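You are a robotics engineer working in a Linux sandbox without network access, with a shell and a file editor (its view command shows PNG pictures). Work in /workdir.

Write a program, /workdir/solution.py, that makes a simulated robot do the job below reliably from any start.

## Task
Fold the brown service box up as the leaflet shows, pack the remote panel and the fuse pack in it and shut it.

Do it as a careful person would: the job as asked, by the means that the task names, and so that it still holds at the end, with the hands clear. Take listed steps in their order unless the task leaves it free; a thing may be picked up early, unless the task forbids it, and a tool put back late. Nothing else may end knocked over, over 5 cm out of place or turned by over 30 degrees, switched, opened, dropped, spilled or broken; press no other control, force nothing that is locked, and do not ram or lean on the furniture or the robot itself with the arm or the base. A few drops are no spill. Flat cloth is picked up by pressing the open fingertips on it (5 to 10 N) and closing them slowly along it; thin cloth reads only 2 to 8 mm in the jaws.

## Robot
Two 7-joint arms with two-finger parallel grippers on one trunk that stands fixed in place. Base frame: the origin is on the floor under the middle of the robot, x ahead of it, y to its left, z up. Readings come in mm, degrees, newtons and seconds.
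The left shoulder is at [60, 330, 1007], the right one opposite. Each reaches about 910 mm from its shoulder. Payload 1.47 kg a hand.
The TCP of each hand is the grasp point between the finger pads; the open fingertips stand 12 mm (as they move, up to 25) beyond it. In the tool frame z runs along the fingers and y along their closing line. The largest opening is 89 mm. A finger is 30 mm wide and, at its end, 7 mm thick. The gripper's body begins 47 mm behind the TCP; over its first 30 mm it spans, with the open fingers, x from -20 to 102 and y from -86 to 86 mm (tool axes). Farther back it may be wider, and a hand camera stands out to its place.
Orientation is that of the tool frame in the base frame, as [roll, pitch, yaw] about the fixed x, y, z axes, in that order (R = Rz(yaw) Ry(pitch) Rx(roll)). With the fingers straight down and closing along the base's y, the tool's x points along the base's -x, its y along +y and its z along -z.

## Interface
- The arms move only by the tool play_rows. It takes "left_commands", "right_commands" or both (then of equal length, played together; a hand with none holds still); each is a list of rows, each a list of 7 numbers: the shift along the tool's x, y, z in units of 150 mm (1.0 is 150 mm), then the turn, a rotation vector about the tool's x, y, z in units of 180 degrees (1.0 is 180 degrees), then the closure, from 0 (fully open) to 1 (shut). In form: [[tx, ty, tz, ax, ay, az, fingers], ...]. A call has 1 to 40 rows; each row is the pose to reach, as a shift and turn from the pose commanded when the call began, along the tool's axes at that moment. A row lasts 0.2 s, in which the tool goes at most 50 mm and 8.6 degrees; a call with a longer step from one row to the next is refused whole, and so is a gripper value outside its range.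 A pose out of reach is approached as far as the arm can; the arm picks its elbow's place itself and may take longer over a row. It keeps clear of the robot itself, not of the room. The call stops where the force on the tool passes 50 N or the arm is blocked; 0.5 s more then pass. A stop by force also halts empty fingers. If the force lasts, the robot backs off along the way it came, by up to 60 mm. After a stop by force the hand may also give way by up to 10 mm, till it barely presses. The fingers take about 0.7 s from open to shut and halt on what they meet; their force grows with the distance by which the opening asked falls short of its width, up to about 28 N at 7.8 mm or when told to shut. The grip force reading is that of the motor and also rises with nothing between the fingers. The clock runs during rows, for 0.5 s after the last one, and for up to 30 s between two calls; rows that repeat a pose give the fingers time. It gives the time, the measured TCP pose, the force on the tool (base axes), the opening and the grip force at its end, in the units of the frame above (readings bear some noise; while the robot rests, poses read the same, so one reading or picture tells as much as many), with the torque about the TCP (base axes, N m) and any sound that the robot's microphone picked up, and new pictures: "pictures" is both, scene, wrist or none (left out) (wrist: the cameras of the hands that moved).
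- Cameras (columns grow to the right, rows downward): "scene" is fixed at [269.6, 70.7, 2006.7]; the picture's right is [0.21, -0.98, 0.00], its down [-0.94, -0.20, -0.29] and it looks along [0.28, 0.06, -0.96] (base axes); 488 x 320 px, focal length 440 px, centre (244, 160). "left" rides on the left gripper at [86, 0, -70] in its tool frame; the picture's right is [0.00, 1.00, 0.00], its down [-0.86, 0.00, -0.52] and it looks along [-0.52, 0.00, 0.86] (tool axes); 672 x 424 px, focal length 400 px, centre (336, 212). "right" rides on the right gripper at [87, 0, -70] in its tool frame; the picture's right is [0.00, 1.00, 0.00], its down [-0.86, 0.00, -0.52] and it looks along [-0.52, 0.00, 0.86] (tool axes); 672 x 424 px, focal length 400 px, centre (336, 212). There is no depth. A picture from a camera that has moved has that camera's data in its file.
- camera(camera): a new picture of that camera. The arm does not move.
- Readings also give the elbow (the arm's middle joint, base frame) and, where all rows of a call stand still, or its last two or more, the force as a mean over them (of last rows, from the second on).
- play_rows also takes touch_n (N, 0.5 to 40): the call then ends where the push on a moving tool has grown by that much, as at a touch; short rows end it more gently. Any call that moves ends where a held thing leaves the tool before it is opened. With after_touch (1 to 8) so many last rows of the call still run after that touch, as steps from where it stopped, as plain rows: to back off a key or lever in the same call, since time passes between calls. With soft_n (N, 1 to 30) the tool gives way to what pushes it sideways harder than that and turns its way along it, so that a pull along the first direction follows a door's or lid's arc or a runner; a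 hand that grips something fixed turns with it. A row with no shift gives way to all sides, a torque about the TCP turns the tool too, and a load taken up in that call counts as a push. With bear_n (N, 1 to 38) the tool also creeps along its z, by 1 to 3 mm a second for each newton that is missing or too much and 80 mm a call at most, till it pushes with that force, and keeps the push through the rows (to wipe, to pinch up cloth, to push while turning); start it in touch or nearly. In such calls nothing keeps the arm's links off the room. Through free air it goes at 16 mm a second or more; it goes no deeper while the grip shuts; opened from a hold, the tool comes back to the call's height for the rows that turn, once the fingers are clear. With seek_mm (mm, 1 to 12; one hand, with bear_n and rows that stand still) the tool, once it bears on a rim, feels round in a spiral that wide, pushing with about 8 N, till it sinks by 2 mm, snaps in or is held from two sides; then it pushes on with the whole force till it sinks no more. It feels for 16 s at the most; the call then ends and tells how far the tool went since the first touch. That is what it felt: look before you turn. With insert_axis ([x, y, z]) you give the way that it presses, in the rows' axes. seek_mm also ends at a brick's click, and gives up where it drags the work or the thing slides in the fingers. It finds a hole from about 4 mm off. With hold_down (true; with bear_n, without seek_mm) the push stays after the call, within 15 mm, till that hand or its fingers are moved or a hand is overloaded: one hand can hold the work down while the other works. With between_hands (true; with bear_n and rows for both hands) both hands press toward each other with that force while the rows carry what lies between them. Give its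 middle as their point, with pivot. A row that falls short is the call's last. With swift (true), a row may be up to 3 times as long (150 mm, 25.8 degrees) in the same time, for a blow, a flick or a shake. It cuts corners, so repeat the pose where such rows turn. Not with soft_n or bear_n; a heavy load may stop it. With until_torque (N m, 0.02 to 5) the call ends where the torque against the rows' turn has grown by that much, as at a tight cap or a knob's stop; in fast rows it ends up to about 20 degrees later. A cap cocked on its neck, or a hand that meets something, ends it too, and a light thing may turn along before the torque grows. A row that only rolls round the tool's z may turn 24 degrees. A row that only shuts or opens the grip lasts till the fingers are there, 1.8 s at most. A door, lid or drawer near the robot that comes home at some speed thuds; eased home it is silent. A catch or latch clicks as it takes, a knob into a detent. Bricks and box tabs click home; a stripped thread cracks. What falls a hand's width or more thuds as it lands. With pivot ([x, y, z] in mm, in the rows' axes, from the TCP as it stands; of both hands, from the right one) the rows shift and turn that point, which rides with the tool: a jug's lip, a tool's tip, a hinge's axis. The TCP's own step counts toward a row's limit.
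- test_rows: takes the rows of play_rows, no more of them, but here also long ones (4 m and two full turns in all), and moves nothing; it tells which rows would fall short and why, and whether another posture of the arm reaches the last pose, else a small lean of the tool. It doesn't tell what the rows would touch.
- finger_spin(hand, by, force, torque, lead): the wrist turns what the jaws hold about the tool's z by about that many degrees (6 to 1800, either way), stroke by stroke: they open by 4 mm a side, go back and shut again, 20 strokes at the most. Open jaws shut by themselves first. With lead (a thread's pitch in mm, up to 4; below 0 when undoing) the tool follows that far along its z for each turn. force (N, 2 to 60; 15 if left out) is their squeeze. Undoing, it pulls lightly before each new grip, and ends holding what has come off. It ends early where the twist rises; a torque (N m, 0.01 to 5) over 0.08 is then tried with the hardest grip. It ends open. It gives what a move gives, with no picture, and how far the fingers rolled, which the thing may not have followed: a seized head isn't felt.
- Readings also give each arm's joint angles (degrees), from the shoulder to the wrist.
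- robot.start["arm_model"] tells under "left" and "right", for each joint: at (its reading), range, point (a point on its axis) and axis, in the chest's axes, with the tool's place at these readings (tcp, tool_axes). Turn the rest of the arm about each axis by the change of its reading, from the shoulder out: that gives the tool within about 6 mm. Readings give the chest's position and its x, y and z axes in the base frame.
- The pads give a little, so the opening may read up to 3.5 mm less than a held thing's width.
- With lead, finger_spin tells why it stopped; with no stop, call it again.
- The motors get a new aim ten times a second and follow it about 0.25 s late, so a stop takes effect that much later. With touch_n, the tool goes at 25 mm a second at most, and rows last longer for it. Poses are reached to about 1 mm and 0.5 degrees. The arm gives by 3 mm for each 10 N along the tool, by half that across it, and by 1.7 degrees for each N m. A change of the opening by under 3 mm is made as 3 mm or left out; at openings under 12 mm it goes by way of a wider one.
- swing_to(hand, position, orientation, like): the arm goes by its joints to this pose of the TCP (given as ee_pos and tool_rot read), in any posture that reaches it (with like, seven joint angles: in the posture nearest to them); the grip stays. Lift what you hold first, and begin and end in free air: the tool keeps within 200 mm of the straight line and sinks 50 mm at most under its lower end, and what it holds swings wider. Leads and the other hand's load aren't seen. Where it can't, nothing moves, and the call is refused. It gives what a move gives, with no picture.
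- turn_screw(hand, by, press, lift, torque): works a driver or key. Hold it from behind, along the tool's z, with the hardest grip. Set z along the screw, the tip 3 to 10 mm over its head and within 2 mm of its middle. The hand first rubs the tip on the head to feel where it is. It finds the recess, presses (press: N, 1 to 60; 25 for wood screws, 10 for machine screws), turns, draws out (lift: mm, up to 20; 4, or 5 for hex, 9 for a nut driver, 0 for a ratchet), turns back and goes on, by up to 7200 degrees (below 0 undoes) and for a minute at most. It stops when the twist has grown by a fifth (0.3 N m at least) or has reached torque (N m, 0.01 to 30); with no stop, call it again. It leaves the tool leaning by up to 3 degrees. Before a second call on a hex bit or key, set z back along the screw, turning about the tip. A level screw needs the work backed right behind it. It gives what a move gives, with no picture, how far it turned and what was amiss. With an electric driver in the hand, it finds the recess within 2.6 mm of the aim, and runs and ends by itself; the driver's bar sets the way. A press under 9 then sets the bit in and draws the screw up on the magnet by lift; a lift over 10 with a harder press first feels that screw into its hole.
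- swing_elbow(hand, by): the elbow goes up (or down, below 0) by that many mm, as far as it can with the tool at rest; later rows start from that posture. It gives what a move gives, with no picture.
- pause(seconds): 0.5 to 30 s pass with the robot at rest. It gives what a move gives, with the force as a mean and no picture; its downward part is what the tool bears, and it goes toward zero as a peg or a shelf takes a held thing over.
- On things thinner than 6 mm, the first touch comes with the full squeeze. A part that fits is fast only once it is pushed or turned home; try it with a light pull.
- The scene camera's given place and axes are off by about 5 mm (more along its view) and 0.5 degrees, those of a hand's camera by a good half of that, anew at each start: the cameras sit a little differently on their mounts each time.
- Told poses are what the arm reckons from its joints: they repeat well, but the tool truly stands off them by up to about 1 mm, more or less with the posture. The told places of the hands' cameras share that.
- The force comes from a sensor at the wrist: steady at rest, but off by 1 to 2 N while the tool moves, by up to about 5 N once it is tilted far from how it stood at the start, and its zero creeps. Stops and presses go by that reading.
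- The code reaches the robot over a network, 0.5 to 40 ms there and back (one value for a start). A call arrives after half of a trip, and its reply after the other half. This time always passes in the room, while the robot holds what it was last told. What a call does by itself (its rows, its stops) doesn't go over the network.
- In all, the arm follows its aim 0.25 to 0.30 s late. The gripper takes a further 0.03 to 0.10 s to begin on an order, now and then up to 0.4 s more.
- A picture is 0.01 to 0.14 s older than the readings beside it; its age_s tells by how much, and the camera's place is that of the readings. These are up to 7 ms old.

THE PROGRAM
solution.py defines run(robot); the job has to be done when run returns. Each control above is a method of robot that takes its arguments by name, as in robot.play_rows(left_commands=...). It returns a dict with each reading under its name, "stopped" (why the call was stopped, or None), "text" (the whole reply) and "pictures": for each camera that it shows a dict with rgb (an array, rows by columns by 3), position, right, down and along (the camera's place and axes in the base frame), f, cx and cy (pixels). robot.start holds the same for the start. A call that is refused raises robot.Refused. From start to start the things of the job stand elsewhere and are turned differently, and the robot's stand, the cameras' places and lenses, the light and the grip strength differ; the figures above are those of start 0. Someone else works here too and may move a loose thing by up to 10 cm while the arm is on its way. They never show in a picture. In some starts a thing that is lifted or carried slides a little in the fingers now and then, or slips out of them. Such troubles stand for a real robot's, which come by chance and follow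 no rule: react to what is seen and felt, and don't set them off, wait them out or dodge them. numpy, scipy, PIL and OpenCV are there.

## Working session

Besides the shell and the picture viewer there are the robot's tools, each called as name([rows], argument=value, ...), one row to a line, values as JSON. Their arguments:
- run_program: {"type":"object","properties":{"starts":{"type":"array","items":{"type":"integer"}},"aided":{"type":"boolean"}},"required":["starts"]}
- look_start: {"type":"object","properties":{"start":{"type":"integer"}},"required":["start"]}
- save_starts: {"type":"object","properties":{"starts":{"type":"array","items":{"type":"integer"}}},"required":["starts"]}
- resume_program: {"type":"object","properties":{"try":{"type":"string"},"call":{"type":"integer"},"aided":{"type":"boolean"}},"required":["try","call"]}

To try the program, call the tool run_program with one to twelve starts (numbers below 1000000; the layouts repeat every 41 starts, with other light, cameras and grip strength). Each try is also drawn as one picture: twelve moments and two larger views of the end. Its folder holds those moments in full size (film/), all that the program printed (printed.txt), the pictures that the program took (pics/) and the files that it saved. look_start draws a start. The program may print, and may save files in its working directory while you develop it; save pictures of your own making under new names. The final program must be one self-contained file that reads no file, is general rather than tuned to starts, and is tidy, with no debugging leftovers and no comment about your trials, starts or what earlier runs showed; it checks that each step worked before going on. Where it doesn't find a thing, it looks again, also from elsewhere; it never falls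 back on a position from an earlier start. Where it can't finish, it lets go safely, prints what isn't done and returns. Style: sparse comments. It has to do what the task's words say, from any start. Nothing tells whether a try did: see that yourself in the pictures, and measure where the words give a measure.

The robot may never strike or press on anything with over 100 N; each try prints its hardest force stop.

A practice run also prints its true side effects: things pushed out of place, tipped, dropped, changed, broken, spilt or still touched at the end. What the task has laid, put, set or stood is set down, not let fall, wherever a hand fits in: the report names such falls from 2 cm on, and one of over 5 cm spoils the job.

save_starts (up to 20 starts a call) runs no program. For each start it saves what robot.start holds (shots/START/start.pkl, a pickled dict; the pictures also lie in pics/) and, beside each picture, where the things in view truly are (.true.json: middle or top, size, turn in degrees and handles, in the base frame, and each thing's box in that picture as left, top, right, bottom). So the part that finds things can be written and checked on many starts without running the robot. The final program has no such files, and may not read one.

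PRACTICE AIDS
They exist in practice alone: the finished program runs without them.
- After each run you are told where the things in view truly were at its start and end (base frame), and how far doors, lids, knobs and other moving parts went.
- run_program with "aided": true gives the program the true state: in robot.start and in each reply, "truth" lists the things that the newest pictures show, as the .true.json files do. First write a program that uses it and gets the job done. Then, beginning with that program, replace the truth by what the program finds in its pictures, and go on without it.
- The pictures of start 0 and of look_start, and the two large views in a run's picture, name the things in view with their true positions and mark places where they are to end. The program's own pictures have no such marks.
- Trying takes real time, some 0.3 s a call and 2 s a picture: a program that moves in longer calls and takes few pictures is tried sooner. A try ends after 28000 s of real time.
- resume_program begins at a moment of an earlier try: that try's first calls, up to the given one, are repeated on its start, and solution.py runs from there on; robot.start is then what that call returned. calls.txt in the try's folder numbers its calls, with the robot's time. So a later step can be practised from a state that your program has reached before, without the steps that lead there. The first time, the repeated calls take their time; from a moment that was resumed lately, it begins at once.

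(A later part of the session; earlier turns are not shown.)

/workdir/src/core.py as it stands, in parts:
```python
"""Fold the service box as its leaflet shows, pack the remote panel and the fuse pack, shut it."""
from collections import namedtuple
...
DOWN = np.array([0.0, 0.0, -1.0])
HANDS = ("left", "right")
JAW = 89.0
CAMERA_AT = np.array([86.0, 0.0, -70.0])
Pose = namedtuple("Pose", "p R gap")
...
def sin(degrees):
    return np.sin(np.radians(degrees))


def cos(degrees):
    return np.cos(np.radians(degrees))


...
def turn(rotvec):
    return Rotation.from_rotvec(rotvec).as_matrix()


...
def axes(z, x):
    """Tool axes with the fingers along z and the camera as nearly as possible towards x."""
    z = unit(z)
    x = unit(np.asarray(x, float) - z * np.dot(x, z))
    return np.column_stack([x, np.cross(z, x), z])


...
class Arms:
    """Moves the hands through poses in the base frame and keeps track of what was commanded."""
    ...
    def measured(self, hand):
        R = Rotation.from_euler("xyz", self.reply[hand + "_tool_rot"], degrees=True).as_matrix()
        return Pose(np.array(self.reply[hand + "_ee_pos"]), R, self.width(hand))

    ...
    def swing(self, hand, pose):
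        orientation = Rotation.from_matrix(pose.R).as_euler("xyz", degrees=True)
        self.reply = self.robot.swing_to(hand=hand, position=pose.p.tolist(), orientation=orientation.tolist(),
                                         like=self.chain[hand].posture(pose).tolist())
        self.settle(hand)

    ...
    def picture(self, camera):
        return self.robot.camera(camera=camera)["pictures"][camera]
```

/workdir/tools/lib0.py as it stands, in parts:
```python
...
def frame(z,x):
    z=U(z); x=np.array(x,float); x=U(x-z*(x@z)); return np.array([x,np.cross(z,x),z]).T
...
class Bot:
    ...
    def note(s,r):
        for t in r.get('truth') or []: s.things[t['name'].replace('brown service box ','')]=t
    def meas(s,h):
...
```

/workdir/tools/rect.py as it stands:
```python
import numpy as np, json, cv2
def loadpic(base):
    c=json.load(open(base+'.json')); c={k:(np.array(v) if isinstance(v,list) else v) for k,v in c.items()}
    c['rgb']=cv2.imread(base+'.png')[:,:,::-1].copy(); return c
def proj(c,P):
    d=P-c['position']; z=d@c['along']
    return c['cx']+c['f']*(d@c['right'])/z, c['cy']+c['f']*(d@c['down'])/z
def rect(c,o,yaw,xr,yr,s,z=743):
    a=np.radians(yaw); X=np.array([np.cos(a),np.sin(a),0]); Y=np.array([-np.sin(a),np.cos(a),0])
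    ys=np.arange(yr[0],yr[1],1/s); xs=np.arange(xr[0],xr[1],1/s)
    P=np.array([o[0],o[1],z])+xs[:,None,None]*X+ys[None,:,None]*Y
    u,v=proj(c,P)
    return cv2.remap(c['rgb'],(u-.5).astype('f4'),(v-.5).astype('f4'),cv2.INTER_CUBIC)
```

View /tmp/a.png

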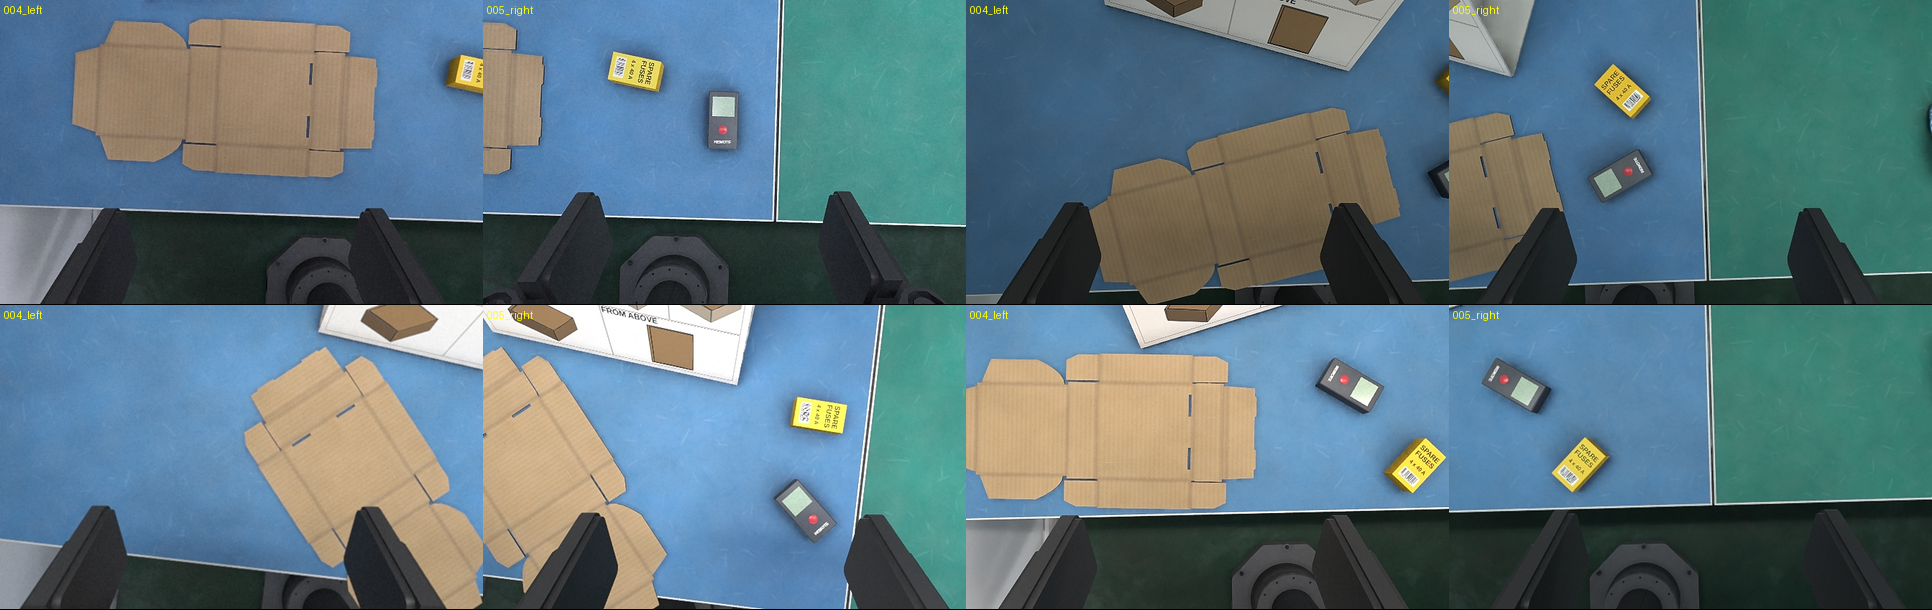

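```bash
cd /workdir
cat > /tmp/t.py <<'EOF'
import sys; sys.path.insert(0,'tools')
from rect import *
import pickle
import matplotlib
EOF
python3 /tmp/t.py; cat > /tmp/t.py <<'EOF'
import sys; sys.path.insert(0,'tools')
from rect import *
import pickle
img=np.full((700,900,3),255,np.uint8)
def px(a,b): return int(450+a*300),int(250-b*180)
for a in (-1,-.5,0,.5,1): cv2.line(img,px(a,2),px(a,-3),(220,220,220)); cv2.putText(img,str(a),px(a,1.3),0,.4,(0,0,0))
for b in (-2,-1.5,-1,-.5,0,.5,1): cv2.line(img,px(-2,b),px(2,b),(220,220,220)); cv2.putText(img,str(b),px(-1.48,b),0,.4,(0,0,0))
fs=[]
for k in range(43):
    d=pickle.load(open(f'shots/{k}/start.pkl','rb'))
    for cn in ('scene','left','right'):
        c=d['pictures'][cn]; T={t['name']:t for t in json.load(open(f'shots/{k}/pics/000_{cn}.true.json'))['things']}
        if cn!='scene': fs.append(c['f'])
        def samp(n,off,col):
            if n not in T: return
            t=T[n]; a=np.radians(t['yaw']); P=np.array(t['centre'])+[off[0]*np.cos(a)-off[1]*np.sin(a),off[0]*np.sin(a)+off[1]*np.cos(a),off[2]]
            u,v=proj(c,P); u,v=int(u),int(v); h,w=c['rgb'].shape[:2]
            if 3<u<w-3 and 3<v<h-3:
                r,g,b=c['rgb'][v-1:v+2,u-1:u+2].reshape(-1,3).mean(0)+6
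                cv2.circle(img,px(np.log(r/g),np.log(b/g)),3,col,-1)
        samp('brown service box',(0,0,1),(40,90,160)); samp('brown service box',(30,200,1),(40,90,160))
        samp('brown service box',(0,-215,-1),(255,80,0)); samp('fuse pack',(17,0,12),(0,200,220)); samp('remote panel',(17,-20,11),(0,0,0)); samp('remote panel',(-17,20,11),(0,0,255))
        samp('box leaflet',(0,0,0),(255,0,255))
cv2.imwrite('/tmp/a.png',img); print(min(fs),max(fs))
from scipy.spatial.transform import Rotation as Ro
L=[]
for k in range(43):
    d=pickle.load(open(f'shots/{k}/start.pkl','rb'))
    for h in('left','right'):
        c=d['pictures'][h]; R=Ro.from_euler('xyz',d[h+'_tool_rot'],degrees=True).as_matrix()
        L.append(np.r_[R.T@(c['position']-d[h+'_ee_pos']),R.T@c['along'],R.T@c['right']])
print(np.round(np.min(L,0),2),np.round(np.max(L,0),2))
EOF
python3 /tmp/t.py
```

```text
400.5 400.5
[ 85.4   -0.8  -71.1   -0.52  -0.     0.85  -0.     1.    -0.  ] [ 87.22   0.48 -69.35  -0.51   0.     0.86   0.     1.     0.  ]Traceback (most recent call last):
  File "/tmp/t.py", line 4, in <module>
    import matplotlib
ModuleNotFoundError: No module named 'matplotlib'
```

View /tmp/a.png

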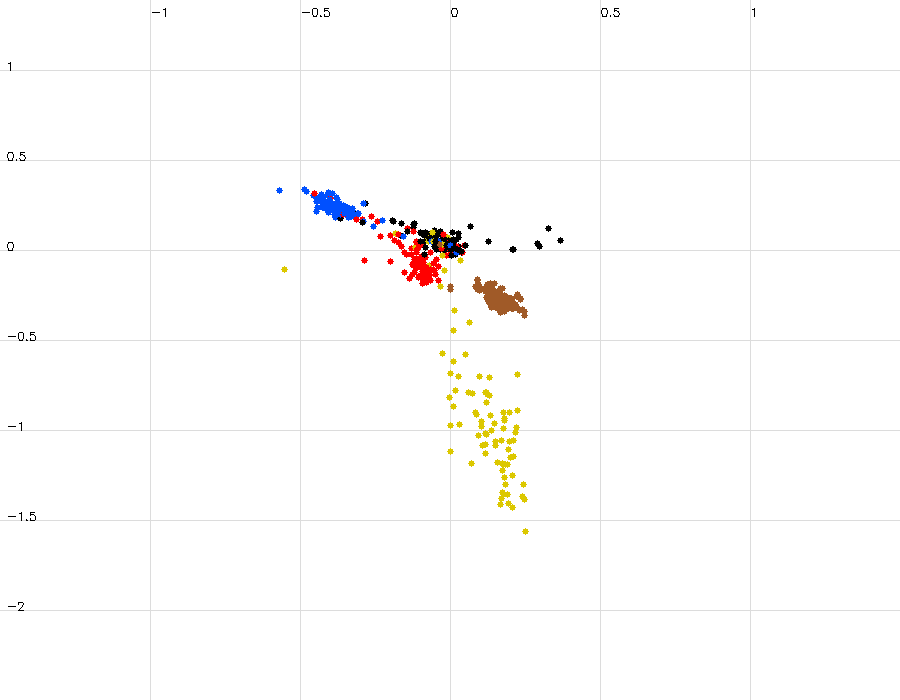

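```bash
cd /workdir && ls && cat src/core.py
```

```text
pics
runs
shots
solution.py
src
start0
tools
"""Fold the service box as its leaflet shows, pack the remote panel and the fuse pack, shut it."""
from collections import namedtuple

import cv2
import numpy as np
from scipy.spatial.transform import Rotation

TABLE = 740.0
DOWN = np.array([0.0, 0.0, -1.0])
HANDS = ("left", "right")
JAW = 89.0
CAMERA_AT = np.array([86.0, 0.0, -70.0])

Pose = namedtuple("Pose", "p R gap")


class Failed(Exception):
    """A step did not work and could not be put right."""


def unit(v):
    v = np.asarray(v, float)
    return v / np.linalg.norm(v)


def sin(degrees):
    return np.sin(np.radians(degrees))


def cos(degrees):
    return np.cos(np.radians(degrees))


def wrap(degrees, period=360.0):
    return (degrees + period / 2) % period - period / 2


def heading(v):
    return float(np.degrees(np.arctan2(v[1], v[0])))


def level(degrees):
    return np.array([cos(degrees), sin(degrees), 0.0])


def turn(rotvec):
    return Rotation.from_rotvec(rotvec).as_matrix()


def rotvec(R):
    return Rotation.from_matrix(R).as_rotvec()


def axes(z, x):
    """Tool axes with the fingers along z and the camera as nearly as possible towards x."""
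    z = unit(z)
    x = unit(np.asarray(x, float) - z * np.dot(x, z))
    return np.column_stack([x, np.cross(z, x), z])


def tip_length(gap):
    return float(np.interp(gap, [0, 22, 44, 67, 89], [25.0, 25.0, 23.5, 19.5, 12.4]))


def lean_and_spin(R):
    axis = np.cross(DOWN, R[:, 2])
    size = np.linalg.norm(axis)
    lean = axis * np.arctan2(size, -R[2, 2]) / max(size, 1e-9)
    return lean, heading(turn(-lean) @ R[:, 0])


def between(a, b, t):
    """A pose on the way from a to b; the camera never swings through the robot's side, where the wrist ends."""
    (lean_a, spin_a), (lean_b, spin_b) = lean_and_spin(a.R), lean_and_spin(b.R)
    R = turn(lean_a + t * (lean_b - lean_a)) @ axes(DOWN, level(spin_a + t * (spin_b - spin_a)))
    return Pose(a.p + t * (b.p - a.p), R, a.gap + t * (b.gap - a.gap))


class Frame:
    """A place on the table. With side -1 the y axis is mirrored."""

    def __init__(self, origin, yaw, side=1):
        self.origin = np.array([origin[0], origin[1], TABLE])
        self.yaw, self.side = yaw, side
        self.M = np.column_stack([level(yaw), side * level(yaw + 90), -DOWN])

    def point(self, q):
        return self.origin + np.asarray(q, float) @ self.M.T

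    def vector(self, v):
        return np.asarray(v, float) @ self.M.T

    def local(self, p):
        return (np.asarray(p, float) - self.origin) @ self.M

    def tip(self, q, z=DOWN, x=(1, 0, 0), gap=0.0):
        """The tool pose that puts the middle between the fingertips at q."""
        R = axes(self.vector(z), self.vector(x))
        return Pose(self.point(q) - R[:, 2] * tip_length(gap), R, gap)


class Chain:
    """An arm's joints, used to choose a posture with the elbow up and the wrist in mid range."""

    REST = np.radians([25, 5, 0, 110, 0, 70, 0])
    PULL = np.array([0.2, 0.3, 1.0, 0.2, 0.5, 0.2, 0.3])

    def __init__(self, model, chest):
        self.at = np.radians(model["at"])
        self.range = np.radians(model["range"])
        self.points = np.array(model["point"]) + chest
        self.axes = [unit(a) for a in model["axis"]]
        self.tcp = np.array(model["tcp"]) + chest
        self.tool = np.array(model["tool_axes"]).T
        self.shoulder = self.points[0]

    def forward(self, q):
        R, shift, joint_axes, joint_points = np.eye(3), np.zeros(3), [], []
        for axis, point, angle in zip(self.axes, self.points, q - self.at):
            joint_axes.append(R @ axis)
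            joint_points.append(R @ point + shift)
            step = turn(axis * angle)
            shift = shift + R @ (point - step @ point)
            R = R @ step
        return R @ self.tcp + shift, R @ self.tool, np.array(joint_axes), np.array(joint_points)

    def posture(self, pose):
        q = self.REST.copy()
        for i in range(80):
            p, R, joint_axes, joint_points = self.forward(q)
            error = np.r_[(pose.p - p) / 300, rotvec(pose.R @ R.T)]
            J = np.vstack([np.cross(joint_axes, p - joint_points).T / 300, joint_axes.T])
            inverse = J.T @ np.linalg.inv(J @ J.T + 1e-3 * np.eye(6))
            step = inverse @ error
            if i < 65:
                step += 0.5 * (np.eye(7) - inverse @ J) @ (self.PULL * (self.REST - q))
            step *= min(1.0, 0.3 / (np.abs(step).max() + 1e-9))
            q = np.clip(q + step, self.range[:, 0] + 0.05, self.range[:, 1] - 0.05)
        return np.degrees(q)


class Arms:
    """Moves the hands through poses in the base frame and keeps track of what was commanded."""

    def __init__(self, robot):
        self.robot = robot
        self.reply = robot.start
        chest = np.array(robot.start["chest position"])
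        self.chain = {h: Chain(robot.start["arm_model"][h], chest) for h in HANDS}
        self.aim = {h: self.measured(h) for h in HANDS}

    def measured(self, hand):
        R = Rotation.from_euler("xyz", self.reply[hand + "_tool_rot"], degrees=True).as_matrix()
        return Pose(np.array(self.reply[hand + "_ee_pos"]), R, self.width(hand))

    def width(self, hand):
        return float(np.clip(self.reply[hand + "_grip_width"], 0, JAW))

    def force(self, hand):
        return np.array(self.reply[hand + "_force"])

    def fingertip(self, hand):
        pose = self.measured(hand)
        return pose.p + pose.R[:, 2] * tip_length(pose.gap)

    def settle(self, hand):
        self.aim[hand] = self.measured(hand)._replace(gap=self.aim[hand].gap)

    def shifted(self, hand, by, gap=None):
        pose = self.aim[hand]
        return Pose(pose.p + by, pose.R, pose.gap if gap is None else gap)

    def steps(self, ways, speed):
        """Cuts the ways into rows; the hands reach their n-th poses together."""
        last = {h: self.aim[h] for h in ways}
        rows = {h: [] for h in ways}
        for i in range(max(map(len, ways.values()))):
            goal = {h: way[min(i, len(way) - 1)] for h, way in ways.items()}
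            count = 1
            for h in ways:
                (lean_a, spin_a), (lean_b, spin_b) = lean_and_spin(last[h].R), lean_and_spin(goal[h].R)
                angle = np.degrees(np.linalg.norm(lean_b - lean_a)) + abs(spin_b - spin_a)
                count = max(count, np.linalg.norm(goal[h].p - last[h].p) / speed, angle / 8,
                            abs(goal[h].gap - last[h].gap) / 24)
            count = int(np.ceil(count - 1e-6))
            for h in ways:
                rows[h] += [between(last[h], goal[h], k / count) for k in range(1, count + 1)]
            last = goal
        return rows

    def move(self, ways, speed=40.0, **options):
        """Returns why the move stopped, or None."""
        rows = self.steps(ways, speed)
        for first in range(0, max(map(len, rows.values())), 40):
            commands = {}
            for h, poses in rows.items():
                p, R, _ = self.aim[h]
                commands[h + "_commands"] = [
                    [*map(float, R.T @ (q.p - p) / 150), *map(float, rotvec(R.T @ q.R) / np.pi),
                     float(np.clip(1 - q.gap / JAW, 0, 1))] for q in poses[first:first + 40]]
            self.reply = self.robot.play_rows(**commands, **options)
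            for h, poses in rows.items():
                self.aim[h] = poses[first:first + 40][-1]
                off = np.linalg.norm(self.measured(h).p - self.aim[h].p)
                twist = np.degrees(np.linalg.norm(rotvec(self.measured(h).R.T @ self.aim[h].R)))
                if self.reply["stopped"] or off > 1.6 + 0.35 * np.linalg.norm(self.force(h)) or twist > 2:
                    self.settle(h)
            if self.reply["stopped"]:
                return self.reply["stopped"]
        return None

    def go(self, hand, *way, **options):
        return self.move({hand: way}, **options)

    def miss(self, hand, pose):
        return float(np.linalg.norm(self.measured(hand).p - pose.p))

    def swing(self, hand, pose):
        orientation = Rotation.from_matrix(pose.R).as_euler("xyz", degrees=True)
        self.reply = self.robot.swing_to(hand=hand, position=pose.p.tolist(), orientation=orientation.tolist(),
                                         like=self.chain[hand].posture(pose).tolist())
        self.settle(hand)

    def press(self, hand, newtons):
        """Bears straight down and keeps that push while the other hand works."""
        pose = self.aim[hand]
        self.go(hand, *[pose] * 5, bear_n=newtons, hold_down=True, insert_axis=(pose.R.T @ DOWN).tolist())
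        self.aim[hand] = self.shifted(hand, self.measured(hand).p - pose.p + DOWN * 0.25 * newtons)

    def picture(self, camera):
        return self.robot.camera(camera=camera)["pictures"][camera]
```

```bash
cd /workdir && cat solution.py | tail -60; ls runs; ls tools; cat tools/rect.py; cat tools/mont.py; cat tools/last
```

```text
            goal = {h: way[min(i, len(way) - 1)] for h, way in ways.items()}
            count = 1
            for h in ways:
                (lean_a, spin_a), (lean_b, spin_b) = lean_and_spin(last[h].R), lean_and_spin(goal[h].R)
                angle = np.degrees(np.linalg.norm(lean_b - lean_a)) + abs(spin_b - spin_a)
                count = max(count, np.linalg.norm(goal[h].p - last[h].p) / speed, angle / 8,
                            abs(goal[h].gap - last[h].gap) / 24)
            count = int(np.ceil(count - 1e-6))
            for h in ways:
                rows[h] += [between(last[h], goal[h], k / count) for k in range(1, count + 1)]
            last = goal
        return rows

    def move(self, ways, speed=40.0, **options):
        """Returns why the move stopped, or None."""
        rows = self.steps(ways, speed)
        for first in range(0, max(map(len, rows.values())), 40):
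            commands = {}
            for h, poses in rows.items():
                p, R, _ = self.aim[h]
                commands[h + "_commands"] = [
                    [*map(float, R.T @ (q.p - p) / 150), *map(float, rotvec(R.T @ q.R) / np.pi),
                     float(np.clip(1 - q.gap / JAW, 0, 1))] for q in poses[first:first + 40]]
            self.reply = self.robot.play_rows(**commands, **options)
            for h, poses in rows.items():
                self.aim[h] = poses[first:first + 40][-1]
                off = np.linalg.norm(self.measured(h).p - self.aim[h].p)
                twist = np.degrees(np.linalg.norm(rotvec(self.measured(h).R.T @ self.aim[h].R)))
                if self.reply["stopped"] or off > 1.6 + 0.35 * np.linalg.norm(self.force(h)) or twist > 2:
                    self.settle(h)
            if self.reply["stopped"]:
                return self.reply["stopped"]
        return None

    def go(self, hand, *way, **options):
        return self.move({hand: way}, **options)

    def miss(self, hand, pose):
        return float(np.linalg.norm(self.measured(hand).p - pose.p))

    def swing(self, hand, pose):
        orientation = Rotation.from_matrix(pose.R).as_euler("xyz", degrees=True)
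        self.reply = self.robot.swing_to(hand=hand, position=pose.p.tolist(), orientation=orientation.tolist(),
                                         like=self.chain[hand].posture(pose).tolist())
        self.settle(hand)

    def press(self, hand, newtons):
        """Bears straight down and keeps that push while the other hand works."""
        pose = self.aim[hand]
        self.go(hand, *[pose] * 5, bear_n=newtons, hold_down=True, insert_axis=(pose.R.T @ DOWN).tolist())
        self.aim[hand] = self.shifted(hand, self.measured(hand).p - pose.p + DOWN * 0.25 * newtons)

    def picture(self, camera):
        return self.robot.camera(camera=camera)["pictures"][camera]
def run(robot):
    a=Arms(robot)
    R=axes([.517,0,-.856],[1,0,0])
    for h,y in (('left',330),('right',-200)):
        a.swing(h,Pose(np.array([580,y,1230.])-R@CAMERA_AT,R,JAW))
    for c in ('left','right','scene'): a.picture(c)
004_start0
005_start0
006_start38
007_start38
008_start36
009_start0
010_start36
011_start36
012_start36
013_start0
014_start0
014_start10
014_start2
014_start35
last
lib0.py
mont.py
rect.py
import numpy as np, json, cv2
def loadpic(base):
    c=json.load(open(base+'.json')); c={k:(np.array(v) if isinstance(v,list) else v) for k,v in c.items()}
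    c['rgb']=cv2.imread(base+'.png')[:,:,::-1].copy(); return c
def proj(c,P):
    d=P-c['position']; z=d@c['along']
    return c['cx']+c['f']*(d@c['right'])/z, c['cy']+c['f']*(d@c['down'])/z
def rect(c,o,yaw,xr,yr,s,z=743):
    a=np.radians(yaw); X=np.array([np.cos(a),np.sin(a),0]); Y=np.array([-np.sin(a),np.cos(a),0])
    ys=np.arange(yr[0],yr[1],1/s); xs=np.arange(xr[0],xr[1],1/s)
    P=np.array([o[0],o[1],z])+xs[:,None,None]*X+ys[None,:,None]*Y
    u,v=proj(c,P)
    return cv2.remap(c['rgb'],(u-.5).astype('f4'),(v-.5).astype('f4'),cv2.INTER_CUBIC)
import sys,glob
from PIL import Image, ImageDraw
# usage: mont.py out cols scale files...
out,cols,sc=sys.argv[1],int(sys.argv[2]),float(sys.argv[3]); fs=sys.argv[4:]
ims=[Image.open(f).convert('RGB') for f in fs]
W,H=int(672*sc),int(424*sc)
M=Image.new('RGB',(W*cols,H*((len(ims)+cols-1)//cols)))
for i,(f,im) in enumerate(zip(fs,ims)):
    k=min(W/im.width,H/im.height); im=im.resize((int(im.width*k),int(im.height*k)),Image.LANCZOS)
    ImageDraw.Draw(im).text((4,4),f.split('/')[-1][:-4],fill=(255,255,0))
    M.paste(im,(W*(i%cols),H*(i//cols)))
M.save(out)
#!/bin/bash
ls -d /workdir/runs/* | sort | tail -${1:-1} | head -1
```

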